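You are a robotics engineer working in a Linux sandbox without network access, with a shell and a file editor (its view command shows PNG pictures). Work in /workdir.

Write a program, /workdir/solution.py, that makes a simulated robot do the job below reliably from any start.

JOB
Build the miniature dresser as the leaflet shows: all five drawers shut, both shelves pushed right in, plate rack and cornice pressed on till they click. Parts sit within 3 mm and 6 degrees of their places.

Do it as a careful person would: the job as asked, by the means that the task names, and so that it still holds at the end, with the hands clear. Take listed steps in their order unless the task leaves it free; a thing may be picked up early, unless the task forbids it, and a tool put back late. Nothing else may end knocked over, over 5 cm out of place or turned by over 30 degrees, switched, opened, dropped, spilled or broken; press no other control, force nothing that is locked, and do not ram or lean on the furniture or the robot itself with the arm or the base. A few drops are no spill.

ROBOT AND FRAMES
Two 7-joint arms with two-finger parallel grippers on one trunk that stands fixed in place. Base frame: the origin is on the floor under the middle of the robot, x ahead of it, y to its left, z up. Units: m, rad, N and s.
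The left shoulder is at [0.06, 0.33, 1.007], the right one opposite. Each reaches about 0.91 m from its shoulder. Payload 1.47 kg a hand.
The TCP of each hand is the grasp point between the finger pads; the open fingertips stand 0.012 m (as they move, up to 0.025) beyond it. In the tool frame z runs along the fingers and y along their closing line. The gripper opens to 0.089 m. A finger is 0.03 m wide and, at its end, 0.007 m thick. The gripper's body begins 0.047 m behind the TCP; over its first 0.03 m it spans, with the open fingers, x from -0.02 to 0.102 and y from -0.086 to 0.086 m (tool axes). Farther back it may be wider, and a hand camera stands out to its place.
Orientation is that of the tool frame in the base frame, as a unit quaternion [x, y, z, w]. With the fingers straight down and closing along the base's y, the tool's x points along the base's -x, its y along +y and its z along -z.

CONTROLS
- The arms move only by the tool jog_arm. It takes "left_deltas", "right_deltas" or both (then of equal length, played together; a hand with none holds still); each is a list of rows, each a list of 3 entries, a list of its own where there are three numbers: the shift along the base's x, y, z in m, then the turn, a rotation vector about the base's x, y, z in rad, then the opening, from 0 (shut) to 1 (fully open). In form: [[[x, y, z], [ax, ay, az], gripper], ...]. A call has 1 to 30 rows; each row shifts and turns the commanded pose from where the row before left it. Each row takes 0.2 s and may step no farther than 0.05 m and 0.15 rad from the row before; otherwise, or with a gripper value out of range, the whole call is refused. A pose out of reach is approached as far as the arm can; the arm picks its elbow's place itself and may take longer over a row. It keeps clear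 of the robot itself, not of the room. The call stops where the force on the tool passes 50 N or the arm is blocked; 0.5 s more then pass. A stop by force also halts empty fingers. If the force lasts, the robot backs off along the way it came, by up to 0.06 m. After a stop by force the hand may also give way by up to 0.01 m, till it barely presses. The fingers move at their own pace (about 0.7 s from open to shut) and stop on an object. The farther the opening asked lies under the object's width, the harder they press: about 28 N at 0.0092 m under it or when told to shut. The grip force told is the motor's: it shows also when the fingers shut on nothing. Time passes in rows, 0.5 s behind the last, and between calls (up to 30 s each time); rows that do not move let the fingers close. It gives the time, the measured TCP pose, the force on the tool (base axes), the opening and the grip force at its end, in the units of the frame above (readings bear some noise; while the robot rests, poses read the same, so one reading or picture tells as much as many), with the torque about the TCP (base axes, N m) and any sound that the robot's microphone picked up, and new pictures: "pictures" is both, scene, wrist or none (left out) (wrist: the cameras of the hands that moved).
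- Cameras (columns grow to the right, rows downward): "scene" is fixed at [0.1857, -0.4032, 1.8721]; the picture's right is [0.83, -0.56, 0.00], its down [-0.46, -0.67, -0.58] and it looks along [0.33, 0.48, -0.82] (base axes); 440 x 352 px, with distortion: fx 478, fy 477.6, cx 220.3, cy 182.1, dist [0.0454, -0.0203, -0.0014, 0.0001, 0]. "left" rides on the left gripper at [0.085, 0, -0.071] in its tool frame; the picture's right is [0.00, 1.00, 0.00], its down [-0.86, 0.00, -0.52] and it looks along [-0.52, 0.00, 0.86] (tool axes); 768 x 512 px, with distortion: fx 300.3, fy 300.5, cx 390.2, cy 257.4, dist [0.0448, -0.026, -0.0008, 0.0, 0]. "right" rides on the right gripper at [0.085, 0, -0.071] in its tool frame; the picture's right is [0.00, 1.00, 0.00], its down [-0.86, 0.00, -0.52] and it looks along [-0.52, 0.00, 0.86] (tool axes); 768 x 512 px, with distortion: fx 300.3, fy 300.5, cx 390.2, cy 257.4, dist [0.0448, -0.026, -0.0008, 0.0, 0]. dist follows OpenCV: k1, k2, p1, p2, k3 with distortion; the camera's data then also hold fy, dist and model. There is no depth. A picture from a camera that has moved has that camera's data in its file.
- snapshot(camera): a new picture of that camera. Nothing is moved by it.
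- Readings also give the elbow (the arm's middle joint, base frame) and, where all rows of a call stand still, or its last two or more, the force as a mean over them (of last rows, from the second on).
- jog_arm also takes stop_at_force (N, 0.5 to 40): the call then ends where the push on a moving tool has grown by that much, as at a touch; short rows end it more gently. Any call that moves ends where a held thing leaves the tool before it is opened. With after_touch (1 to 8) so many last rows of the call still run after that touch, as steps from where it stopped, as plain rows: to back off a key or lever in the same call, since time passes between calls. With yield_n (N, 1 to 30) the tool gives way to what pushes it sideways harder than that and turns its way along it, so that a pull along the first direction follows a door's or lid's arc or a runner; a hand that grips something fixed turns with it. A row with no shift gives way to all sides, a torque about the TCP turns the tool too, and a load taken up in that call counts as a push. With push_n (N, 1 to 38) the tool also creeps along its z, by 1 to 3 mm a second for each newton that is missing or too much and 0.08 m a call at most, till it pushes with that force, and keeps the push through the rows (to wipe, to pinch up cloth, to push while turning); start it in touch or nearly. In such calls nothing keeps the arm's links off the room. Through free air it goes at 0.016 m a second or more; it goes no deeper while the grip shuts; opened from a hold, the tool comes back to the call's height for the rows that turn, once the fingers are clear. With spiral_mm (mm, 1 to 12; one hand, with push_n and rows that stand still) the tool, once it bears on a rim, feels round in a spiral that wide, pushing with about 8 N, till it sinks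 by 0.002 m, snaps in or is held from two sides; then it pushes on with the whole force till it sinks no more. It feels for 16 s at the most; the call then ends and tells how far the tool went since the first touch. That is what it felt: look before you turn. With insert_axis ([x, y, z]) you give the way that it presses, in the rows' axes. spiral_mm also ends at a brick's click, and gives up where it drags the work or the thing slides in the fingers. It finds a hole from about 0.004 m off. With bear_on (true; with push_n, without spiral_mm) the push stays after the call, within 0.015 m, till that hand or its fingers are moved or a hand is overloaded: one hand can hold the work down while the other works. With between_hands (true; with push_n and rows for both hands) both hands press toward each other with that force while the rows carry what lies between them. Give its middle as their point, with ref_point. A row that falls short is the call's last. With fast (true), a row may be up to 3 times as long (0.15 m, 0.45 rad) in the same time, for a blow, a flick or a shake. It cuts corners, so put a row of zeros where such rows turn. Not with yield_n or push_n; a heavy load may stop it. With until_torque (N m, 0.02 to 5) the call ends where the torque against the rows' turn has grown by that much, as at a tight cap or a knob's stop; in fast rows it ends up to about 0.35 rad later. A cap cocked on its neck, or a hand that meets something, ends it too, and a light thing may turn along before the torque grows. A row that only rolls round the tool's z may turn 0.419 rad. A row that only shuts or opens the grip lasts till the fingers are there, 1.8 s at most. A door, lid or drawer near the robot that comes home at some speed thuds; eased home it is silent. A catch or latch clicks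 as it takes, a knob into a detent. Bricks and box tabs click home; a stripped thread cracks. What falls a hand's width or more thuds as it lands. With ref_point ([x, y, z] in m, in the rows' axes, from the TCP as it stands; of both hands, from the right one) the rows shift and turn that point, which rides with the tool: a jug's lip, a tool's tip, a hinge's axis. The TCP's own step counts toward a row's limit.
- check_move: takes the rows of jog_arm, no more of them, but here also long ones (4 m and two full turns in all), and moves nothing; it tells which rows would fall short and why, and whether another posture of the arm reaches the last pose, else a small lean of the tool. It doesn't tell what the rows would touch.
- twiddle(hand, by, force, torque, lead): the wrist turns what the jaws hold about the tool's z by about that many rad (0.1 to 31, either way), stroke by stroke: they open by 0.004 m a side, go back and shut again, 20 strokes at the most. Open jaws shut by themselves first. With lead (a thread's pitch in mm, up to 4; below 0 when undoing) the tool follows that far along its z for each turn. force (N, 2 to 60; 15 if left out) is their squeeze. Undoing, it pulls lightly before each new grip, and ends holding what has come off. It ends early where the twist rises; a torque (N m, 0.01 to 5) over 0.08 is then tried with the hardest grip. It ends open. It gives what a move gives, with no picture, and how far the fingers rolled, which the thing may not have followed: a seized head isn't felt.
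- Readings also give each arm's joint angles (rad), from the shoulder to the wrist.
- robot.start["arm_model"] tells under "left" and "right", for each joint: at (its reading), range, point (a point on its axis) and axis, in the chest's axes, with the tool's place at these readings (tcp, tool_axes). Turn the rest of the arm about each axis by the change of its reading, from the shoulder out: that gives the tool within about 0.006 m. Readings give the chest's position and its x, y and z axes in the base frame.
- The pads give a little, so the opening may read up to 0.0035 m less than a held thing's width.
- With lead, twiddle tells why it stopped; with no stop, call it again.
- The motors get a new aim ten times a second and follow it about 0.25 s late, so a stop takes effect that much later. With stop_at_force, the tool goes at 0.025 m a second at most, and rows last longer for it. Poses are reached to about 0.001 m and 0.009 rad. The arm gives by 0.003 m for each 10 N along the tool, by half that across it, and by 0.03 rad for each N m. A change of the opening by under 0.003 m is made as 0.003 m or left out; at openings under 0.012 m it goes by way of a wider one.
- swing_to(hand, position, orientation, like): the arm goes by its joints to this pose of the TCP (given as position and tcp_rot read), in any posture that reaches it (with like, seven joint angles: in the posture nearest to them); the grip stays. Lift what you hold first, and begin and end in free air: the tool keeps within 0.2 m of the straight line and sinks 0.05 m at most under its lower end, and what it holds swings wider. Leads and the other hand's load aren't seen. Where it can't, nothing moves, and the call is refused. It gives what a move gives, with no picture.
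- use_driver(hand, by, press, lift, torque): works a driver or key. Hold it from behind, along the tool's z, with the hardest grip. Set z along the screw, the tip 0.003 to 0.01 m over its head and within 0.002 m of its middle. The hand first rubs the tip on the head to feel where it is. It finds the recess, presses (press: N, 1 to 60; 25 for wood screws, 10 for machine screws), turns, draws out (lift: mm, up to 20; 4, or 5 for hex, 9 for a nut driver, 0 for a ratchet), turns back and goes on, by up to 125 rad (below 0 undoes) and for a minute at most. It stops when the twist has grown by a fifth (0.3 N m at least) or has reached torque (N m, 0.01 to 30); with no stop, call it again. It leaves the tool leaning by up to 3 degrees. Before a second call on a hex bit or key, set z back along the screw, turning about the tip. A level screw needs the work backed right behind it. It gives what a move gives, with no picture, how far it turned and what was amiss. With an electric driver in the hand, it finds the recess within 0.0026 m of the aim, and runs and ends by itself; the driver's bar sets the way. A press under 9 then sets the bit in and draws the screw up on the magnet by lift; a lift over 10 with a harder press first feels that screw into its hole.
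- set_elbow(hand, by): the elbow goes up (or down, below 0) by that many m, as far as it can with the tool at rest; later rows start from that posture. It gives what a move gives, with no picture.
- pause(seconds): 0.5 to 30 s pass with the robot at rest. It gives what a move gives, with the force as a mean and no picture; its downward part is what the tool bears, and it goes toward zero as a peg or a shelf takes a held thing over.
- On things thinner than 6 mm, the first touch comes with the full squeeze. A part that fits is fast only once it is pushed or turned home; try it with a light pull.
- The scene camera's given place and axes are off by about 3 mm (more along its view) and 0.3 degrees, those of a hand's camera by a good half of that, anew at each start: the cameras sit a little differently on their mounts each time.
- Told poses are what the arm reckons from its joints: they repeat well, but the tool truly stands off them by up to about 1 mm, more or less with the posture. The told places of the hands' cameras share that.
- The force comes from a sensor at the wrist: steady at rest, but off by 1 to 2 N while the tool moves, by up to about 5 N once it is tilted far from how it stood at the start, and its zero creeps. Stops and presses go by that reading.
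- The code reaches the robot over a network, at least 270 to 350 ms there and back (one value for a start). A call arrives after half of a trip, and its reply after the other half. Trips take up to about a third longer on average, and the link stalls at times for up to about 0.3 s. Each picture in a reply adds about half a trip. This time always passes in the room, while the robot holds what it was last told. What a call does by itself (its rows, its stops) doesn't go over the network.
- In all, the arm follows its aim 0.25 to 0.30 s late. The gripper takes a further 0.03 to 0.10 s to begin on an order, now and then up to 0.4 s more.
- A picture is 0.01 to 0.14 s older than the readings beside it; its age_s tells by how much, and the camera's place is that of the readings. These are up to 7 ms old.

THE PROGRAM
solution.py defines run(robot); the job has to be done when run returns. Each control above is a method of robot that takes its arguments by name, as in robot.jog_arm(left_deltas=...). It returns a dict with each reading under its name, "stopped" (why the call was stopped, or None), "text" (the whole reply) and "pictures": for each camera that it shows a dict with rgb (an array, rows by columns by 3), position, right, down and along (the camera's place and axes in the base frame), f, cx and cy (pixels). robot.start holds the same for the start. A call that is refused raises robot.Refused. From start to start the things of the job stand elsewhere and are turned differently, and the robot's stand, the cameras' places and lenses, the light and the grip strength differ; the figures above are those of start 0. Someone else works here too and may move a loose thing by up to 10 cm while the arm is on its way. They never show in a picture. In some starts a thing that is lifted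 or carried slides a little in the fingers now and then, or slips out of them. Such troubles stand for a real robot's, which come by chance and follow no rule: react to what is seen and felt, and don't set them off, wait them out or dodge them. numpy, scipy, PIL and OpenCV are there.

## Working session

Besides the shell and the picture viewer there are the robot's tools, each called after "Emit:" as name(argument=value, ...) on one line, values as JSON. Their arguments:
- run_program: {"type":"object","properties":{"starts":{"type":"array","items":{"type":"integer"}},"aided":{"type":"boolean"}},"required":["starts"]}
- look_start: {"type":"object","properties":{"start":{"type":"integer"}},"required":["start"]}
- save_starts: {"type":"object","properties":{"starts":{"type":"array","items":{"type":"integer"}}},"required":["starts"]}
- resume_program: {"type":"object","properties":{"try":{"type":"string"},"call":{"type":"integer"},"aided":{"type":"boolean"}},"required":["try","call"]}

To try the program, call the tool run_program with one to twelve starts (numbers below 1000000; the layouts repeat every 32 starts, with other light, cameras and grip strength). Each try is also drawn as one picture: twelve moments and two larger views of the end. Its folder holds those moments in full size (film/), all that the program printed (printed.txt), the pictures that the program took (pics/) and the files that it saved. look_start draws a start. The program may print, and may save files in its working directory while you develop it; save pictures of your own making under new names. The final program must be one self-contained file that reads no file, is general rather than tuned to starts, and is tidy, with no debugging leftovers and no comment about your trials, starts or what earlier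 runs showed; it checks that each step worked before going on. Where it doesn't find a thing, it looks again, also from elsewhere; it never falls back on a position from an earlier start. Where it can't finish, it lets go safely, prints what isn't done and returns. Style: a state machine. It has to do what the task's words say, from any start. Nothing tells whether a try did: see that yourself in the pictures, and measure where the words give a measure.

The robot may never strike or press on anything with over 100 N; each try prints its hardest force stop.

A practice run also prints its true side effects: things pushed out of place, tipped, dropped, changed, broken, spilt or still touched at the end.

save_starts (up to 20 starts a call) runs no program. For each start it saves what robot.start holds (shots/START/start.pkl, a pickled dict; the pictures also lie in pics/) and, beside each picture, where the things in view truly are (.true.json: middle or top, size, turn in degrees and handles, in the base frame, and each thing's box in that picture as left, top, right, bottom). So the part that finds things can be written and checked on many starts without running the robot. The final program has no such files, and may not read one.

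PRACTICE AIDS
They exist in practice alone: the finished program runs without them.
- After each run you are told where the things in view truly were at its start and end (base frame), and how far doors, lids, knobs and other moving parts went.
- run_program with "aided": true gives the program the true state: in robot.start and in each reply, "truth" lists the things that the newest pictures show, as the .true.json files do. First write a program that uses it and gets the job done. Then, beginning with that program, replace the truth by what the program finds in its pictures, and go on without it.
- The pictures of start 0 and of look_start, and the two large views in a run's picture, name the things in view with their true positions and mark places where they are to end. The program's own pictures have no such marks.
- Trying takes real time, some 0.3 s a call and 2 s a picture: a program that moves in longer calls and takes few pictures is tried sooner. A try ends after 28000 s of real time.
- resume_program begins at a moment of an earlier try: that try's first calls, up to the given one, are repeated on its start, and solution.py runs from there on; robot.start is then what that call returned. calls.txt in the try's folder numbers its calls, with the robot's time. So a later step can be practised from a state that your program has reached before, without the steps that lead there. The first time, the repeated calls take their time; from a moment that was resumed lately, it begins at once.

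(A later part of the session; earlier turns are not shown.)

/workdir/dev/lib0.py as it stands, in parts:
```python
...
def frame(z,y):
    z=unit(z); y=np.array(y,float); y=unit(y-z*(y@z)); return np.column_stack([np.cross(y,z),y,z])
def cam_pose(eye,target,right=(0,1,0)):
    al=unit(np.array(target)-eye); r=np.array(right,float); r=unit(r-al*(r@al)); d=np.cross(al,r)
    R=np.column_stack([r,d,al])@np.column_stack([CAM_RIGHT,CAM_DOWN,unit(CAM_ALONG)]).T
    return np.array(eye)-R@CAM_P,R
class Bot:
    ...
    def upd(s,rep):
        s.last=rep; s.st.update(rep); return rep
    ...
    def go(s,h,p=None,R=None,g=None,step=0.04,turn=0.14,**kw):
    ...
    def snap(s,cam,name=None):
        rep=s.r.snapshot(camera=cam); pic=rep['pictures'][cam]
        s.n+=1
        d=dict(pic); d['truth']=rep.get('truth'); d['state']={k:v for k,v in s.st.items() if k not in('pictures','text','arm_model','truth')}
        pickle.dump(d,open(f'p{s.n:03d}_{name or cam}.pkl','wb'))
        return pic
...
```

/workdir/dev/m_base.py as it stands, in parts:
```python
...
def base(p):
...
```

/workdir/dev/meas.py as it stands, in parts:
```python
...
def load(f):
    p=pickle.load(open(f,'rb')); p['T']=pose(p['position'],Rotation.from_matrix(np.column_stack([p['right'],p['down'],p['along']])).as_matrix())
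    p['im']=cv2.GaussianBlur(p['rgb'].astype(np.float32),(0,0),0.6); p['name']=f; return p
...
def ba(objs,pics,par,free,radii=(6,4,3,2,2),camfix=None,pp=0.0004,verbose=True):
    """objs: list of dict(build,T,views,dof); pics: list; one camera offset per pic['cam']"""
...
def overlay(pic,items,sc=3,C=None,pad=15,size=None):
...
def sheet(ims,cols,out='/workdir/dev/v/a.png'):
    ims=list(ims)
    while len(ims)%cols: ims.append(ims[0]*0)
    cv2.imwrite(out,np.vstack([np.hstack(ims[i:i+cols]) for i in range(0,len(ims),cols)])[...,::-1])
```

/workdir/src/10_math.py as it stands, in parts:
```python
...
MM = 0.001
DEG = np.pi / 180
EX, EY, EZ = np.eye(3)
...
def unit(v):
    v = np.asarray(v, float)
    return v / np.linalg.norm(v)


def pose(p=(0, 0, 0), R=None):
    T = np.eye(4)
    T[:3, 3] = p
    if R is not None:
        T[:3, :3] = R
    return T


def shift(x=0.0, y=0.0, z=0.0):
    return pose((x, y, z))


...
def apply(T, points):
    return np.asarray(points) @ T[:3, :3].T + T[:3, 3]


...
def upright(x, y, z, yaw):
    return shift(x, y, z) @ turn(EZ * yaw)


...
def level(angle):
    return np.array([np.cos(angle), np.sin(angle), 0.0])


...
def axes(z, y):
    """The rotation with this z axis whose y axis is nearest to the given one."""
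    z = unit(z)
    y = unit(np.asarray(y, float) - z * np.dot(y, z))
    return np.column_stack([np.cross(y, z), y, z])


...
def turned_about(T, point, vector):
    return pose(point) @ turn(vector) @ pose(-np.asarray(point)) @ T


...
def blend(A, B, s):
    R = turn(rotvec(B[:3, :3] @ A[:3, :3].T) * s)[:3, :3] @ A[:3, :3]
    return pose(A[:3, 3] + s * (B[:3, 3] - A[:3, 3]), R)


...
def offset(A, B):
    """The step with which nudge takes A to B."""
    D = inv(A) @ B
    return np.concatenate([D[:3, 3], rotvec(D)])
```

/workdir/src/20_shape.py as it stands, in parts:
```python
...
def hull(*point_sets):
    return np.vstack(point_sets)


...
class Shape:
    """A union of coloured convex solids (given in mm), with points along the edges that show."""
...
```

View /workdir/dev/v/a.png

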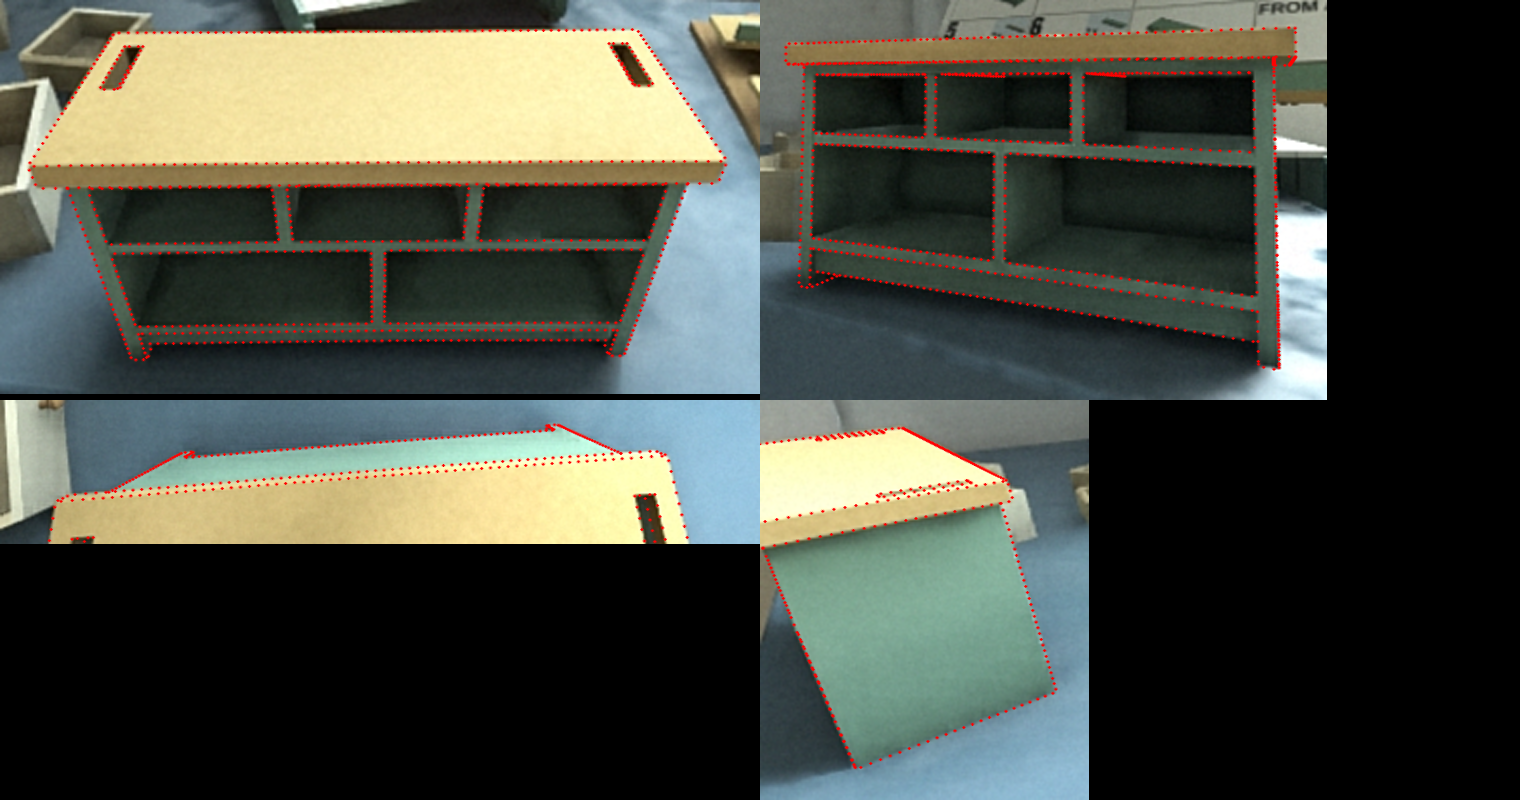

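```bash
cd /workdir; cat > dev/m_drw.py <<'E'
exec(open('/workdir/dev/meas.py').read())
def prism(r,y,z,n=8): return np.array([(r*np.cos(a),y,z+r*np.sin(a)) for a in (np.arange(n)+0.5)*2*np.pi/n])
def drawer(g,W,H):
    w=g[W]; h=g[H]; D=g['D']; t=g['t']; c='beige'; yb=D-g['cl']
    s=[(box(-w,w,0,g['tf'],0,h),c),(box(w-t,w,g['tf'],yb,0,h),c),(box(-w,-w+t,g['tf'],yb,0,h),c),(box(-w+t,w-t,g['tf'],yb,0,2.5),c),
       (hull(box(-w,w,yb,yb,0,h)[[0,1,4,5]],box(-w+g['cx'],w-g['cx'],D,D,g['cz0'],h-g['cz1'])[[0,1,4,5]]),c),
       (box(-w+t,w-t,D-g['tb'],yb,2.5,h),c),
       (hull(prism(1.2,0,h/2),prism(1.2,-3,h/2)),'k'),(hull(prism(1.8,-3,h/2),prism(2.5,-4.3,h/2),prism(1.3,-6,h/2)),'k')]
    return s
par=dict(W1=28.9,H1=26.3,W2=18.6,H2=16.3,D=43,t=3,tf=3,tb=3.1,cl=3,cx=1.2,cz0=1,cz1=1)
if __name__=='__main__':
    fs=sorted(glob.glob('runs/005_start19/p*.pkl')); idx=[0,1,2,4,5,6,7,8,10,19,20,21,22,23]; pics=[load(fs[i]) for i in idx]
    for p,i in zip(pics,idx): p['cam']='right' if i<19 else 'left'
    import m_base
    objs=[dict(build=lambda g:m_base.base({**m_base.par,'zb':11,'sx0':58.75,'sx1':63.25,'sy0':.25,'sy1':18.75}),T=upright(0.5208,0.0256,0.73,-82.62*DEG),views=range(7),hides=range(14),z=0.73)]
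    for x,y,a,k in [(0.544,0.244,121,1),(0.541,0.153,24,1),(0.637,0.234,125,2),(0.624,0.161,88,2)]:
        objs.append(dict(build=lambda g,k=k:drawer(g,f'W{k}',f'H{k}'),T=upright(x,y,0.73,a*DEG)@shift(y=-0.0185),views=range(len(pics)),z=0.73))
    par,cam=ba(objs,pics,par,[k for k in par if k!='tb'],radii=(4,3,2,2))
    sheet([overlay(pics[i],[(Shape(objs[k]['build'](par)),objs[k]['T'])],size=(500,400)) for i,k in ((10,1),(11,2),(12,1),(13,4),(3,2),(6,2))],3)
E
cd dev; (cd ..; PYTHONPATH=dev python3 dev/m_drw.py); cd ..
cat > dev/e3.py <<'E'
def run(robot):
    b=Bot(robot)
    b.go('left',[0.45,0.35,1.05])
    b.go('right',[0.40,-0.10,1.05])
    def orbit(h,c,az,el,d,name,aim=0.0):
        a=np.radians(az); e=np.radians(el)
        v=np.array([np.cos(a)*np.cos(e),np.sin(a)*np.cos(e),-np.sin(e)])
        eye=c-v*d; e2=e-np.radians(aim)
        v2=np.array([np.cos(a)*np.cos(e2),np.sin(a)*np.cos(e2),-np.sin(e2)])
        p,R=cam_pose(eye,eye+v2,(-np.sin(a),np.cos(a),0))
        b.go(h,p,R); b.snap(h,name)
    c=np.array([0.74,-0.065,0.79])
    orbit('right',c,0,45,0.2,'rack',12)
    orbit('right',c,0,15,0.17,'rack',15)
    orbit('right',c,30,12,0.17,'rack',15)
    orbit('right',c,-30,12,0.17,'rack',15)
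    orbit('right',c,-45,30,0.17,'rack',15)
    orbit('right',c+[0,0,0.04],-10,70,0.14,'rack',15)
    # pick the rack and show it
    R=frame([0.0,0,-1],[1,0,0])
    b.go('right',[0.6,-0.065,1.0])
    b.go('right',[0.5,-0.2,1.05],frame([0,0,-1],[0,1,0]))
    R=frame([0,0,-1],[-np.sin(np.radians(96)),np.cos(np.radians(96)),0])
    print(R)
    b.go('right',[0.52,0.06,0.9],R,g=0.7)
    b.go('right',[0.52,0.06,0.757],R)
    rep=b.go('right',g=0.0); print(rep['text'])
    b.snap('right','hold')
    b.go('right',[0.50,-0.02,1.03],frame([0,0,-1],[-1,0,0]))
    b.snap('right','hold')
    c=np.array([0.5,-0.02,1.02])
    b.go('left',[0.45,0.3,1.08])
    orbit('left',c,-60,30,0.25,'corn',15)
    orbit('left',c,-60,0,0.2,'corn',15)
    orbit('left',c,-85,0,0.2,'corn',15)
    orbit('left',c,-85,-25,0.2,'corn',15)
    orbit('left',c,-45,-25,0.17,'corn',15)
    orbit('left',c,-45,0,0.3,'corn',0)
    b.go('right',[0.50,-0.02,1.03],frame([0,0,-1],[0,-1,0])@Rot.from_rotvec([0,0,0.5]).as_matrix())
    b.snap('left','corn')
    orbit('left',c,-65,0,0.18,'corn',10)
    orbit('left',c,-65,-25,0.16,'corn',15)
    b.go('right',[0.50,-0.02,1.03],frame([0,0,-1],[1,0,0])@Rot.from_rotvec([0,0,0.3]).as_matrix())
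    b.snap('left','corn')
E
cat dev/lib0.py dev/e3.py > solution.py
```

```text
Traceback (most recent call last):
  File "/workdir/dev/m_drw.py", line 1, in <module>
    exec(open('/workdir/dev/meas.py').read())
    ~~~~^^^^^^^^^^^^^^^^^^^^^^^^^^^^^^^^^^^^^
  File "<string>", line 3, in <module>
  File "<string>", line 3, in <module>
ModuleNotFoundError: No module named 'cv2'
```

View /workdir/dev/v/a.png

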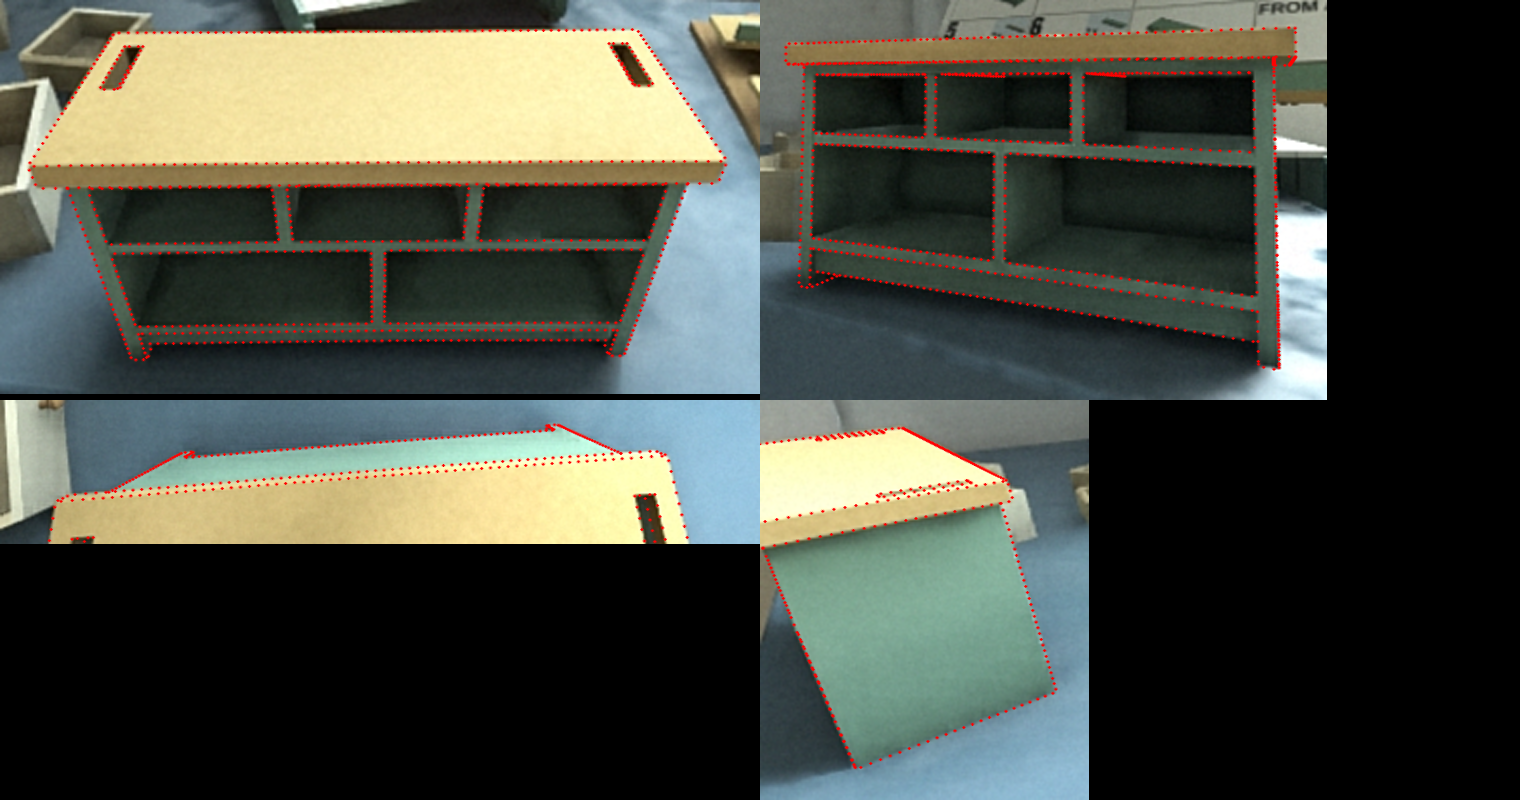

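Emit:
run_program(starts=[0], aided=true)

```text
start 0: the program ran to its end; ended at 66 s after 43 calls; force stops 0; side effects: pressed on panel door leaf with the arm or base; picture: runs/006_start0/film.png
truly, at the start (base frame, m): dresser base middle [0.668, 0.123, 0.765], turned 61.0 degrees; small dresser drawer middle [0.601, 0.485, 0.738], turned 13.0 degrees; small dresser drawer middle [0.729, 0.359, 0.738], turned 89.0 degrees; small dresser drawer middle [0.709, 0.286, 0.738], turned -167.0 degrees; wide dresser drawer middle [0.605, 0.362, 0.743], turned -33.0 degrees; wide dresser drawer middle [0.586, 0.257, 0.743], turned 56.0 degrees; dresser shelf middle [0.601, -0.065, 0.748], turned -90.0 degrees; dresser shelf middle [0.659, -0.065, 0.748], turned -90.0 degrees; plate rack middle [0.74, -0.065, 0.787], turned -90.0 degrees; dresser cornice middle [0.52, 0.06, 0.739], turned 96.0 degrees; door lever middle [0.339, 0.622, 1.021], turned to -0.0 degrees (shut 0.0, open 40.0); eared end slat middle [0.626, -0.219, 0.744], turned -90.0 degrees
truly, at the end (base frame, m): dresser base middle [0.668, 0.123, 0.765], turned 61.0 degrees; small dresser drawer middle [0.601, 0.485, 0.738], turned 13.0 degrees; small dresser drawer middle [0.729, 0.359, 0.738], turned 89.0 degrees; small dresser drawer middle [0.709, 0.286, 0.738], turned -167.0 degrees; wide dresser drawer middle [0.605, 0.362, 0.743], turned -33.0 degrees; wide dresser drawer middle [0.586, 0.257, 0.743], turned 56.0 degrees; dresser shelf middle [0.601, -0.065, 0.748], turned -90.0 degrees; dresser shelf middle [0.659, -0.065, 0.748], turned -90.0 degrees; plate rack middle [0.74, -0.065, 0.787], turned -90.0 degrees; dresser cornice middle [0.52, 0.06,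 0.739], turned 96.0 degrees; eared end slat middle [0.626, -0.219, 0.744], turned -90.0 degrees; eared end slat middle [0.626, -0.255, 0.744], turned -90.0 degrees; eared end slat middle [0.626, -0.291, 0.744], turned -90.0 degrees; eared end slat middle [0.74, -0.219, 0.744], turned -90.0 degrees; eared end slat middle [0.74, -0.255, 0.744], turned -90.0 degrees
truly, parts that move: door lever turns from 0 (shut) to 40 (open) degrees: -0 at the start, -0 to -0 on the way, -0 at the end
6  0.        ]
 [ 0.          0.         -1.        ]]
short right [0.52 0.06 0.9 ] 0.0751 0.41
short right [0.52  0.06  0.757] 0.1905 0.41
time: 32.7
left_position: [0.4496, 0.3502, 1.0496]
left_tcp_rot: [0.001, 1.0, 0.0, 0.0]
left_ft_force: [-0.1, -0.2, -0.3]
left_mean force: [-0.17, -0.19, -0.34]
left_ft_torque: [0.02, -0.03, 0.0]
left_gripper_width: 0.0888
left_gripper_force: 0.0
left_joint angles: [1.211, -0.641, -0.955, 2.082, -0.511, 1.48, -2.728]
left_elbow: [0.0469, 0.4859, 1.26]
right_position: [0.5142, -0.0048, 0.936]
right_tcp_rot: [-0.591, 0.806, 0.0, -0.001]
right_ft_force: [-0.1, -0.1, -0.1]
right_mean force: [-0.1, -0.07, -0.13]
right_ft_torque: [0.02, -0.02, -0.01]
right_gripper_width: 0.0
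right_gripper_force: 22.5
right_joint angles: [2.889, -1.592, -1.091, 1.609, -1.573, 2.051, -3.058]
right_elbow: [0.356, -0.3577, 1.025]
right joints allow a turn about the tool's z of: [6.109, 0.0]
chest position: [0.0001, -0.0001, 1.0071]
chest axes: [[1.0, 0.0, 0.0], [0.0, 1.0, 0.0], [0.0, 0.0, 1.0]]
short right [ 0.5  -0.02  1.03] 0.0963 0.305
STOP stopped in row 6 (left hand): the arm was blocked (forearm on something outside); the commanded pose is now the measured one
short left [0.447 0.072 1.153] 0.1618 0.86
STOP stopped in row 3 (left hand): the arm was blocked (forearm on something outside); the commanded pose is now the measured one
short left [0.446 0.074 1.082] 0.1419 1.169
STOP stopped in row 2 (left hand): the arm was blocked (forearm on something outside); the commanded pose is now the measured one
short left [0.491 0.088 1.082] 0.1287 1.38
STOP stopped in row 2 (left hand): the arm was blocked (forearm on something outside); the commanded pose is now the measured one
short left [0.489 0.104 1.03 ] 0.1281 1.628
STOP stopped in row 2 (left hand): the arm was blocked (forearm on something outside); the commanded pose is now the measured one
short left [0.431 0.049 1.043] 0.1634 1.346
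STOP stopped in row 2 (left hand): the arm was blocked (forearm on something outside); the commanded pose is now the measured one
short left [0.362 0.118 1.056] 0.1265 0.662
short right [ 0.5  -0.02  1.03] 0.0965 1.376
STOP stopped in row 2 (left hand): the arm was blocked (forearm on something outside); the commanded pose is now the measured one
short left [0.465 0.055 1.074] 0.1374 0.926
STOP stopped in row 2 (left hand): the arm was blocked (forearm on something outside); the commanded pose is now the measured one
short left [0.463 0.06  1.047] 0.134 1.299
```

```bash
cd /workdir; python3 dev/m_drw.py; cat > dev/k0.py <<'E'
exec(open('/workdir/dev/meas.py').read())
np.set_printoptions(precision=4,suppress=True,linewidth=150)
def fk(m,q):
    T=np.eye(4)
    for a,p,d in zip(m['axis'],m['point'],np.array(q)-m['at']):
        T=T@turned_about(np.eye(4),np.array(p),unit(a)*d)
    return T
for s in (0,5):
  st=pickle.load(open(f'shots/{s}/start.pkl','rb'))
  for h in('left','right'):
    m=st['arm_model'][h]; T=np.eye(4); print(h)
    for i in range(7):
        print(i,apply(T,m['point'][i]),T[:3,:3]@m['axis'][i])
        T=T@turned_about(np.eye(4),np.array(m['point'][i]),unit(m['axis'][i])*(-m['at'][i]))
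    print((T@pose(m['tcp'],np.array(m['tool_axes']).T))[:3].ravel())
for f in sorted(glob.glob('runs/005_start19/p*.pkl'))[:20]:
    s=pickle.load(open(f,'rb'))['state']; print(np.array(s['right_joint angles']),s['right_elbow'],s['right_position'])
E
python3 dev/k0.py
```

```text
4 12038 mad 0.484
3 10241 mad 0.291
2 11742 mad 0.242
2 11824 mad 0.239
{'W1': 28.95, 'H1': 26.18, 'W2': 18.74, 'H2': 16.0, 'D': 42.45, 't': 3.12, 'tf': 3.28, 'cl': 3.12, 'cx': 1.19, 'cz0': 1.1, 'cz1': 1.2}
left [  0.53  -1.51  -1.14 -10.64   3.21  -0.54]
right [-0.55 -0.43  1.81 -1.4   1.64 -1.84]
[0.5211 0.025  0.7302] -82.57
[0.5594 0.2539 0.73  ] 121.29
[0.5484 0.1364 0.7301] 23.85
[0.6526 0.244  0.7301] 124.57
[0.6425 0.1602 0.7298] 87.58
per-view rms [0.26 0.35 0.35 0.48 0.39 0.42]
left
0 [0.06 0.33 0.  ] [ 0.  0. -1.]
1 [0.06 0.33 0.  ] [0.0001 1.     0.    ]
2 [0.06  0.33  0.293] [-0. -0. -1.]
3 [0.1125 0.33   0.293 ] [ 0.0001  1.     -0.0001]
4 [0.0349 0.3301 0.6356] [ 0.     -0.0001 -1.    ]
5 [0.0349 0.3301 0.6356] [ 0.0001  1.     -0.0001]
6 [-0.0411  0.33    0.7326] [ 0.0001 -0.0002 -1.    ]
[-1.     -0.0002 -0.0001 -0.0411  0.0002 -1.      0.0002  0.3301 -0.0001  0.0002  1.      0.8824]
right
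0 [ 0.06 -0.33  0.  ] [0. 0. 1.]
1 [ 0.06 -0.33  0.  ] [-0.0001  1.      0.    ]
2 [ 0.0601 -0.33    0.293 ] [0.0001 0.     1.    ]
3 [ 0.1125 -0.33    0.293 ] [-0.0002  1.      0.    ]
4 [ 0.035  -0.33    0.6355] [ 0.0001 -0.      1.    ]
5 [ 0.035  -0.33    0.6355] [-0.0002  1.      0.0001]
6 [-0.0411 -0.33    0.7325] [-0.0001 -0.0001  1.    ]
[-1.      0.0001 -0.0001 -0.0411 -0.0001 -1.     -0.0001 -0.33   -0.0001 -0.0001  1.      0.8823]
left
0 [0.06 0.33 0.  ] [ 0.  0. -1.]
1 [0.06 0.33 0.  ] [-0.  1.  0.]
2 [0.0601 0.33   0.293 ] [ 0. -0. -1.]
3 [0.1126 0.33   0.293 ] [0.     1.     0.0001]
4 [0.0351 0.33   0.6355] [ 0.      0.0001 -1.    ]
5 [0.0351 0.33   0.6355] [0.0001 1.     0.0002]
6 [-0.041   0.33    0.7325] [-0.      0.0001 -1.    ]
[-1.     -0.0001  0.     -0.041   0.0001 -1.     -0.0001  0.3301  0.     -0.0001  1.      0.8823]
right
0 [ 0.06 -0.33  0.  ] [0. 0. 1.]
1 [ 0.06 -0.33  0.  ] [0.0001 1.     0.    ]
2 [ 0.06  -0.33   0.293] [-0.0001  0.      1.    ]
3 [ 0.1126 -0.33    0.293 ] [0.0001 1.     0.    ]
4 [ 0.035  -0.33    0.6355] [-0.0001 -0.0001  1.    ]
5 [ 0.035  -0.33    0.6355] [0.0002 1.     0.    ]
6 [-0.0409 -0.3299  0.7325] [-0.0001  0.      1.    ]
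[-1.     -0.0003 -0.0001 -0.0409  0.0003 -1.      0.     -0.33   -0.0001  0.      1.      0.8823]
[ 1.033  0.312 -0.339  2.136 -0.342  0.386 -2.239] [0.145, -0.2209, 1.2709] [0.507, 0.0233, 0.8554]
[ 2.002  0.852 -1.391  2.307 -1.262 -0.223 -0.929] [0.0121, -0.103, 1.1929] [0.4721, 0.0173, 0.8413]
[ 2.094  1.136 -0.969  2.447  0.764 -0.445 -2.391] [-0.042, -0.0669, 1.103] [0.4607, 0.0189, 0.8209]
[ 1.635  0.829 -0.908  2.627 -0.003 -1.007 -2.416] [0.0859, -0.0899, 1.1811] [0.4643, -0.0076, 0.8275]
[ 2.279  1.297 -1.232  2.297  0.483  0.192 -1.955] [-0.0891, -0.08, 1.069] [0.4572, 0.0369, 0.8287]
[ 1.798  0.429 -1.072  2.196  0.279  0.414 -2.674] [0.0719, -0.179, 1.263] [0.4862, 0.0206, 0.8752]
[ 1.021  0.81  -0.656  1.283  0.515  1.311 -2.925] [0.213, -0.141, 1.1791] [0.5711, 0.0312, 0.8679]
[ 0.634  1.243 -0.511  0.403  0.52   1.642 -2.766] [0.3111, -0.1781, 1.058] [0.6493, 0.0317, 0.865]
[ 0.524  1.36  -0.038  0.267  0.026  1.365 -3.065] [0.3191, -0.1831, 1.0171] [0.7174, 0.0431, 0.8428]
[-0.302  1.187  1.264  1.52  -1.538  0.937 -2.3  ] [0.3399, -0.3649, 1.1021] [0.6805, 0.0251, 0.8513]
[-0.403  1.44   1.489  1.45  -1.461  1.005 -3.068] [0.348, -0.396, 1.0411] [0.6865, 0.0172, 0.8498]
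[-0.806  1.368  1.653  1.81  -1.503  1.412 -2.466] [0.2959, -0.5, 1.0699] [0.6337, -0.165, 0.8714]
[-0.354  1.426  1.492  1.075 -1.332  1.656 -2.426] [0.3511, -0.3818, 1.045] [0.6884, -0.1652, 0.8066]
[-0.908  1.302  1.497  2.107 -1.963  1.183 -1.798] [0.2761, -0.5212, 1.0809] [0.6299, -0.1647, 0.8332]
[-1.185  1.457  1.473  2.149 -1.688  0.764 -2.896] [0.2179, -0.5812, 1.035] [0.6148, -0.1852, 0.8436]
[-1.178  1.477  1.478  2.115 -1.588  0.77  -3.061] [0.2198, -0.58, 1.0299] [0.6173, -0.186, 0.8436]
[-1.276  1.133  1.709  2.471 -1.604  1.176 -1.829] [0.1861, -0.566, 1.1381] [0.5004, -0.2076, 0.8607]
[-1.199  1.049  1.267  2.873 -2.862  1.377 -1.016] [0.202, -0.5562, 1.1391] [0.4647, -0.2072, 0.7975]
[-1.288  0.693  1.281  2.843 -3.06   0.981 -0.752] [0.1638, -0.5071, 1.2229] [0.4643, -0.2203, 0.7988]
[-2.176  0.812  2.318  2.801 -2.218  0.424 -1.354] [-0.016, -0.507, 1.234] [0.4647, -0.2196, 0.9984]
```

View /workdir/dev/v/a.png

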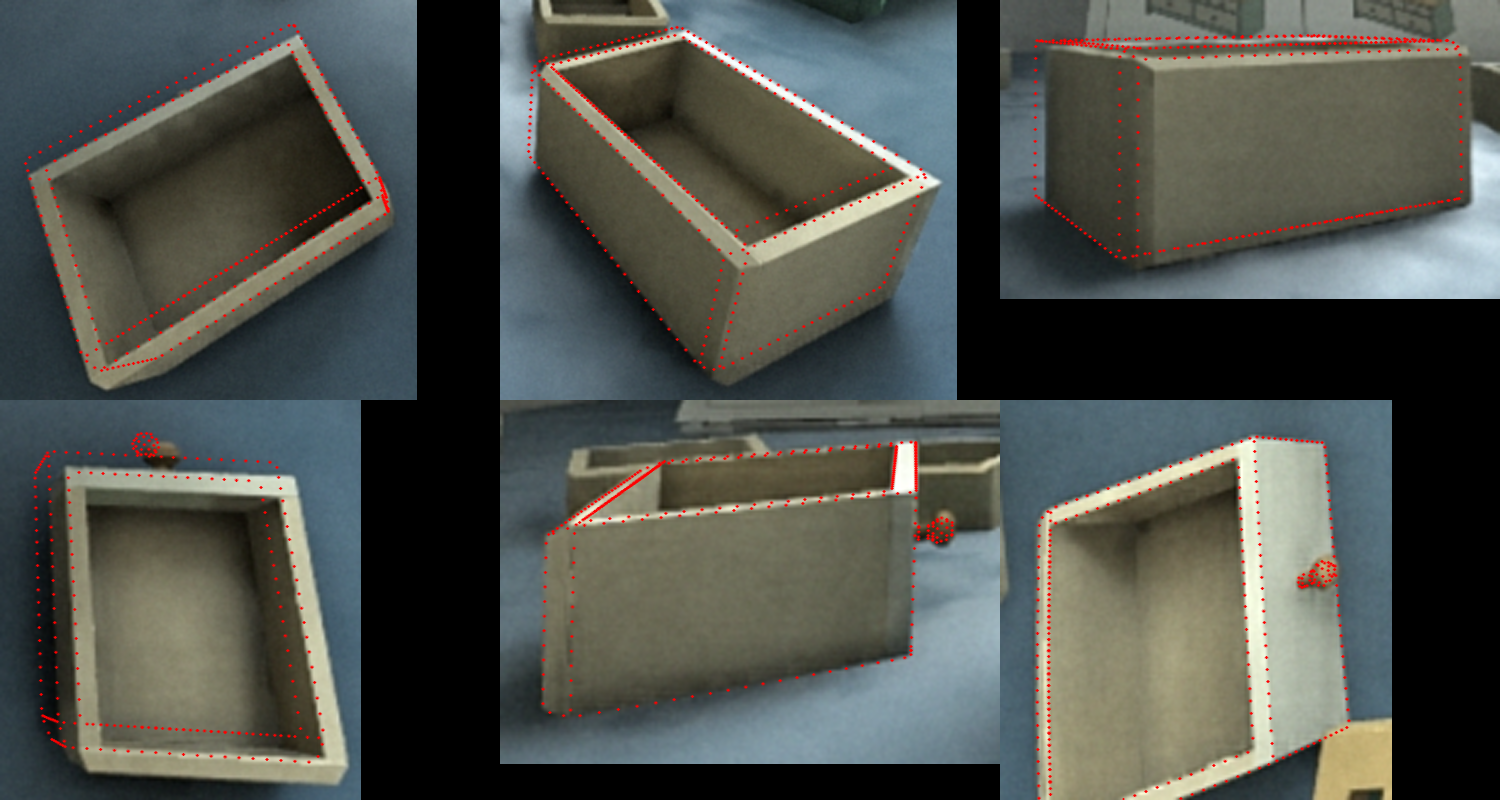

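```bash
cd /workdir; cat > src/40_arm.py <<'E'
# ---------------------------------------------------------------- arm kinematics

def spin(axis, angles):
    """Rotations about the y (1) or z (2) axis, one for each angle."""
    c, s = np.cos(angles), np.sin(angles)
    R = np.zeros(np.shape(angles) + (3, 3))
    i, j = (axis + 1) % 3, (axis + 2) % 3
    R[..., axis, axis], R[..., i, i], R[..., j, j], R[..., j, i], R[..., i, j] = 1, c, c, s, -s
    return R


class Arm:
    """Forward and inverse kinematics. Straightened, the joints turn about z, y, z, y, z, y, z."""

    AXES = (2, 1, 2, 1, 2, 1, 2)

    def __init__(self, model, chest):
        T, points, self.sign = np.eye(4), [], np.ones(7)
        for i, (axis, point, at) in enumerate(zip(model["axis"], model["point"], model["at"])):
            points.append(apply(T, point))
            self.sign[i] = np.sign((T[:3, :3] @ axis)[self.AXES[i]])
            T = T @ turned_about(np.eye(4), point, -at * unit(axis))
        tool = T @ pose(model["tcp"], np.transpose(model["tool_axes"]))
        self.shoulder = np.asarray(chest) + points[0]
        self.upper, self.fore, self.hand = ((b - a) * (1, 0, 1) for a, b in (
            (points[0], points[3]), (points[3], points[5]), (points[5], tool[:3, 3])))
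        self.tool_axes = np.round(tool[:3, :3])
        self.low, self.high = np.transpose(model["range"])

    def frames(self, q):
        """For rows of joint angles: each link's axes, the elbow, the wrist and the tool's pose."""
        q = np.atleast_2d(q) * self.sign
        R = [spin(2, q[:, 0])]
        for i in range(1, 7):
            R.append(R[-1] @ spin(self.AXES[i], q[:, i]))
        elbow = self.shoulder + R[2] @ self.upper
        wrist = elbow + R[3] @ self.fore
        tool = np.tile(np.eye(4), (len(q), 1, 1))
        tool[:, :3, :3], tool[:, :3, 3] = R[6] @ self.tool_axes, wrist + R[5] @ self.hand
        return R, elbow, wrist, tool

    def tool(self, q):
        return self.frames(q)[3][0]

    def slack(self, q):
        """How far the nearest joint is from its end; a straight elbow counts as an end."""
        q = np.atleast_2d(q)
        return np.minimum(np.minimum(q - self.low, self.high - q).min(1), q[:, 3] - 0.42)

    def postures(self, T, step=2 * DEG):
        """All the ways to reach a tool pose, sampled along the last joint."""
        q7 = np.arange(self.low[6], self.high[6], step)
        R6 = T[:3, :3] @ self.tool_axes.T @ spin(2, -q7)
        reach = T[:3, 3] - R6 @ self.hand - self.shoulder
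        length = np.linalg.norm(reach, axis=1)
        a, b = np.linalg.norm(self.upper), np.linalg.norm(self.fore)
        bend = (length ** 2 - a * a - b * b) / (2 * a * b)
        q4 = np.arccos(np.clip(bend, -1, 1)) + np.arctan2(*self.upper[::2]) - np.arctan2(*self.fore[::2])
        reach4 = spin(1, -q4) @ self.upper + self.fore
        reach6 = np.einsum("nji,nj->ni", R6, reach)
        lean = reach4[:, 2] / np.hypot(reach6[:, 0], reach6[:, 2])
        ok = (np.abs(bend) < 1) & (np.abs(lean) < 1)
        q4, q7, R6, reach4, reach6, lean = (v[ok] for v in (q4, q7, R6, reach4, reach6, lean))
        found = []
        for side in (1, -1):
            q6 = np.arctan2(-reach6[:, 0], reach6[:, 2]) + side * np.arccos(lean)
            reach5 = np.einsum("nij,nj->ni", spin(1, q6), reach6)
            q5 = np.arctan2(0, reach4[:, 0]) - np.arctan2(reach5[:, 1], reach5[:, 0])
            R3 = R6 @ spin(1, -q6) @ spin(2, -q5) @ spin(1, -q4)
            for flip in (1, -1):
                q1 = np.arctan2(flip * R3[:, 1, 2], flip * R3[:, 0, 2])
                q2 = flip * np.arccos(np.clip(R3[:, 2, 2], -1, 1))
                q3 = np.arctan2(flip * R3[:, 2, 1], -flip * R3[:, 2, 0])
                found.append(np.column_stack([q1, q2, q3, q4, q5, q6, q7]))
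        q = (np.vstack(found) * self.sign - self.low) % (2 * np.pi) + self.low
        return q[self.slack(q) > 0]

    def jacobian(self, q):
        R, elbow, wrist, tool = self.frames(q)
        tip = tool[:, :3, 3]
        pivots = [self.shoulder] * 3 + [elbow, wrist, wrist, tip]
        about = np.stack([R[i][:, :, self.AXES[i]] * self.sign[i] for i in range(7)], 1)
        levers = np.stack([tip - p for p in pivots], 1)
        return np.concatenate([np.cross(about, levers), about], 2).transpose(0, 2, 1), tool

    def follow(self, q, poses):
        """The joint angles on the way through tool poses, from each row of q, moving least.

        Also tells for each row whether all the poses are reached.
        """
        q = np.atleast_2d(q).copy()
        track, ok = [], np.ones(len(q), bool)
        for T in poses:
            for _ in range(3):
                J, tool = self.jacobian(q)
                D = T[:3, :3] @ tool[:, :3, :3].transpose(0, 2, 1)
                error = np.hstack([T[:3, 3] - tool[:, :3, 3], (D[:, (2, 0, 1), (1, 2, 0)] - D[:, (1, 2, 0), (2, 0, 1)]) / 2])
                Jt = J.transpose(0, 2, 1)
                q += np.clip((Jt @ np.linalg.solve(J @ Jt + 1e-4 * np.eye(6), error[..., None]))[..., 0], -0.3, 0.3)
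            ok &= np.abs(error).max(1) < 2 * MM
            track.append(q.copy())
        return np.stack(track, 1), ok


E
cat > dev/e4.py <<'E'
import time
def run(robot):
    np.set_printoptions(precision=4,suppress=True,linewidth=150)
    b=Bot(robot); st=robot.start
    arms={h:Arm(st['arm_model'][h],st['chest position']) for h in('left','right')}
    def T_of(h): p,R=b.pose(h); return pose(p,R)
    def best(h,T,near=None):
        a=arms[h]; q=a.postures(T,1*DEG); R,el,wr,_=a.frames(q)
        c=-el[:,2]*10+3*np.maximum(0,0.5-a.slack(q))+0.1*np.abs(q-b.st[h+'_joint angles']).sum(1)+20*np.maximum(0,el[:,1]-0.4)
        return q[c.argmin()]
    def swing(h,T):
        q=best(h,T); t0=b.st['time']
        rep=b.upd(robot.swing_to(hand=h,position=T[:3,3].tolist(),orientation=Rotation.from_matrix(T[:3,:3]).as_quat().tolist(),like=q.tolist()))
        print('swing',h,round(rep['time']-t0,1),rep['stopped'],'dq',np.array(rep[h+'_joint angles'])-q,offset(T,T_of(h))*1000)
        return rep
    def look(h,c,az,el,d,name,aim=0.0,flip=1):
        a=az*DEG; e=el*DEG
        v=np.array([np.cos(a)*np.cos(e),np.sin(a)*np.cos(e),-np.sin(e)])
        eye=c-v*d; e2=e-aim*DEG*flip
        v2=np.array([np.cos(a)*np.cos(e2),np.sin(a)*np.cos(e2),-np.sin(e2)])
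        p,R=cam_pose(eye,eye+v2,flip*np.array((-np.sin(a),np.cos(a),0)))
        swing(h,pose(p,R)); b.snap(h,name)
    down=lambda x,y,z,yaw: pose((x,y,z),axes(-EZ,level(yaw*DEG)))
    rep=swing('right',down(0.45,-0.15,1.0,120)); print(rep['text']); 
    for i in range(3):
        b.upd(robot.pause(seconds=0.5)); print(offset(down(0.45,-0.15,1.0,120),T_of('right'))*1000)
    print({k:v for k,v in robot.check_move(right_deltas=[[[0.1,0,0],[0,0,0],1]]).items()})
    h='right'
    for T in [down(0.6,-0.1,0.95,120),down(0.6,-0.1,0.88,120),down(0.6,-0.1,0.95,200),down(0.5,0.0,0.95,270),turned_about(down(0.5,-0.1,0.95,270),(0.5,-0.1,0.95),-EY*1.0),down(0.52,0.06,0.9,186)]:
        T0=T_of(h); q0=np.array(b.st[h+'_joint angles'])
        tr,ok=arms[h].follow(q0,[blend(T0,T,s) for s in np.linspace(0,1,15)[1:]])
        b.go(h,T[:3,3],T[:3,:3]); print('jog',ok,tr[0,-1],np.array(b.st[h+'_joint angles'])-tr[0,-1],offset(T,T_of(h))*1000)
        for i in range(2):
            b.upd(robot.pause(seconds=0.5)); print('   ',offset(T,T_of(h))*1000,np.array(b.st[h+'_joint angles'])-tr[0,-1])
    b.go(h,g=0.7)
    b.go(h,[0.52,0.06,0.759]); b.snap(h,'pre')
    rep=b.go(h,g=0.0); print(rep['text'])
    b.snap(h,'hold')
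    b.go(h,[0.52,0.06,0.95])
    swing(h,down(0.50,-0.08,1.03,180))
    b.snap(h,'hold')
    c=np.array([0.5,-0.08,1.02])
    look('left',c,-60,20,0.25,'corn',0)
    look('left',c,-60,0,0.2,'corn',10)
    look('left',c,-50,-25,0.2,'corn',10)
    for yaw in (210,255,300,345):
        swing(h,down(0.50,-0.08,1.03,yaw)); b.snap('left','corn')
    look('left',c+[0,0,0.12],-60,0,0.3,'hand',10)
    for yaw in (300,255,210):
        swing(h,down(0.50,-0.08,1.03,yaw)); b.snap('left','hand')
    b.snap('scene')
E
cat src/10_math.py src/40_arm.py dev/lib0.py dev/e4.py > solution.py
```

```text
(no output)
```

Emit:
run_program(starts=[0])

```text
start 0: the program ran to its end; ended at 85 s after 54 calls; force stops 0; side effects: dresser cornice is still touched; picture: runs/007_start0/film.png
truly, at the start (base frame, m): dresser base middle [0.668, 0.123, 0.765], turned 61.0 degrees; small dresser drawer middle [0.601, 0.485, 0.738], turned 13.0 degrees; small dresser drawer middle [0.729, 0.359, 0.738], turned 89.0 degrees; small dresser drawer middle [0.709, 0.286, 0.738], turned -167.0 degrees; wide dresser drawer middle [0.605, 0.362, 0.743], turned -33.0 degrees; wide dresser drawer middle [0.586, 0.257, 0.743], turned 56.0 degrees; dresser shelf middle [0.601, -0.065, 0.748], turned -90.0 degrees; dresser shelf middle [0.659, -0.065, 0.748], turned -90.0 degrees; plate rack middle [0.74, -0.065, 0.787], turned -90.0 degrees; dresser cornice middle [0.52, 0.06, 0.739], turned 96.0 degrees; door lever middle [0.339, 0.622, 1.021], turned to -0.0 degrees (shut 0.0, open 40.0); eared end slat middle [0.626, -0.219, 0.744], turned -90.0 degrees
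truly, at the end (base frame, m): dresser base middle [0.668, 0.123, 0.765], turned 61.0 degrees; small dresser drawer middle [0.601, 0.485, 0.738], turned 13.0 degrees; small dresser drawer middle [0.729, 0.359, 0.738], turned 89.0 degrees; small dresser drawer middle [0.709, 0.286, 0.738], turned -167.0 degrees; wide dresser drawer middle [0.605, 0.362, 0.743], turned -33.0 degrees; wide dresser drawer middle [0.586, 0.257, 0.743], turned 56.0 degrees; dresser shelf middle [0.601, -0.065, 0.748], turned -90.0 degrees; dresser shelf middle [0.659, -0.065, 0.748], turned -90.0 degrees; plate rack middle [0.74, -0.065, 0.787], turned -90.0 degrees; dresser cornice middle [0.496, -0.069, 1.018], turned 120.0 degrees; eared end slat middle [0.626, -0.219, 0.744], turned -90.0 degrees; eared end slat middle [0.626, -0.255, 0.744], turned -90.0 degrees; eared end slat middle [0.626, -0.291, 0.744], turned -90.0 degrees; eared end slat middle [0.74, -0.219, 0.744], turned -90.0 degrees; eared end slat middle [0.74, -0.255, 0.744], turned -90.0 degrees; eared end slat middle [0.74, -0.291, 0.744], turned -90.0 degrees
truly, parts that move: door lever turns from 0 (shut) to 40 (open) degrees: -0 at the start, -0 to -0 on the way, -0 at the end
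89  0.0359  0.0843 -0.0109  0.0341  0.4095]
time: 35.6
left_position: [0.4244, 0.2552, 1.0814]
left_tcp_rot: [0.001, 1.0, 0.0, 0.0]
left_ft_force: [-0.2, -0.2, -0.4]
left_mean force: [-0.17, -0.19, -0.4]
left_ft_torque: [0.02, -0.03, 0.0]
left_gripper_width: 0.0888
left_gripper_force: 0.0
left_joint angles: [1.286, -0.588, -0.798, 2.051, -0.408, 1.531, -2.545]
left_elbow: [0.059, 0.4671, 1.271]
right_position: [0.5196, 0.059, 0.7593]
right_tcp_rot: [-0.482, 0.876, -0.003, 0.001]
right_ft_force: [-0.4, 0.0, 0.1]
right_mean force: [-0.37, -0.01, 0.1]
right_ft_torque: [-0.01, -0.05, -0.01]
right_gripper_width: 0.0279
right_gripper_force: 27.4
right_joint angles: [2.955, -1.672, -1.477, 1.557, -1.679, 1.667, -2.786]
right_elbow: [0.3572, -0.3329, 0.9822]
right joints allow a turn about the tool's z of: [5.934, -0.175]
chest position: [0.0001, -0.0001, 1.0071]
chest axes: [[1.0, 0.0, 0.0], [0.0, 1.0, 0.0], [0.0, 0.0, 1.0]]
swing right 6.7 None dq [-0.0216 -0.0165  0.0327 -0.0003 -0.0185  0.0043  0.0141] [ 0.1     0.     -0.3    -0.     -2.8289 -0.    ]
swing left 6.6 None dq [-0.1001 -0.0238  0.1237 -0.0039 -0.0372  0.0121  0.0261] [ 0.2867 -0.2266 -0.3094  1.6894 -1.7443  1.0254]
swing left 3.2 None dq [-0.0499  0.0172  0.0415 -0.0124 -0.018  -0.0149  0.026 ] [0.0854 0.2595 0.2688 2.9585 2.6745 0.4807]
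swing left 6.1 None dq [-0.0423  0.0088  0.0441  0.0029  0.0032  0.0055  0.0195] [ 0.4776  0.1131 -0.3248 -1.84    0.6259 -3.6356]
swing right 2.1 None dq [-0.0356 -0.0335  0.0577 -0.0003 -0.0385  0.0073  0.0277] [0.     0.     0.3    0.     0.     0.0254]
swing right 2.4 None dq [-0.0396 -0.0355  0.0627 -0.0003 -0.0425  0.0093  0.0311] [-0.3157 -0.0189  0.2     0.2611  1.9834  3.0393]
swing right 2.4 None dq [-0.0446 -0.0405  0.0697 -0.0023 -0.0475  0.0113  0.0335] [-0.0866 -0.05    0.1    -1.9316 -0.5176 -0.3111]
swing right 2.4 None dq [-0.0606 -0.0585  0.0957 -0.0003 -0.0665  0.0133  0.0509] [ 0.1932 -0.0518  0.3    -4.0215  1.9558  1.9954]
swing left 6.9 None dq [-0.0115  0.0022  0.007   0.0011  0.0071 -0.0061 -0.0038] [-0.0915 -0.0382 -0.1048  0.6281 -1.2736 -4.2202]
swing right 2.4 None dq [ 0.0134  0.0095 -0.0193  0.0007  0.0135 -0.0027 -0.0085] [-0.2464 -0.3732  0.3     1.9316  0.5176 -0.3111]
swing right 2.5 None dq [-0.0376 -0.0325  0.0577 -0.0003 -0.0375  0.0073  0.0241] [-0.0448  0.2191  0.3     0.2609  1.9819 -1.1877]
swing right 2.3 None dq [ 0.0204  0.0145 -0.0283  0.0007  0.0165 -0.0047 -0.0103] [-0.3232  0.1598  0.3     0.      0.      1.7566]
```

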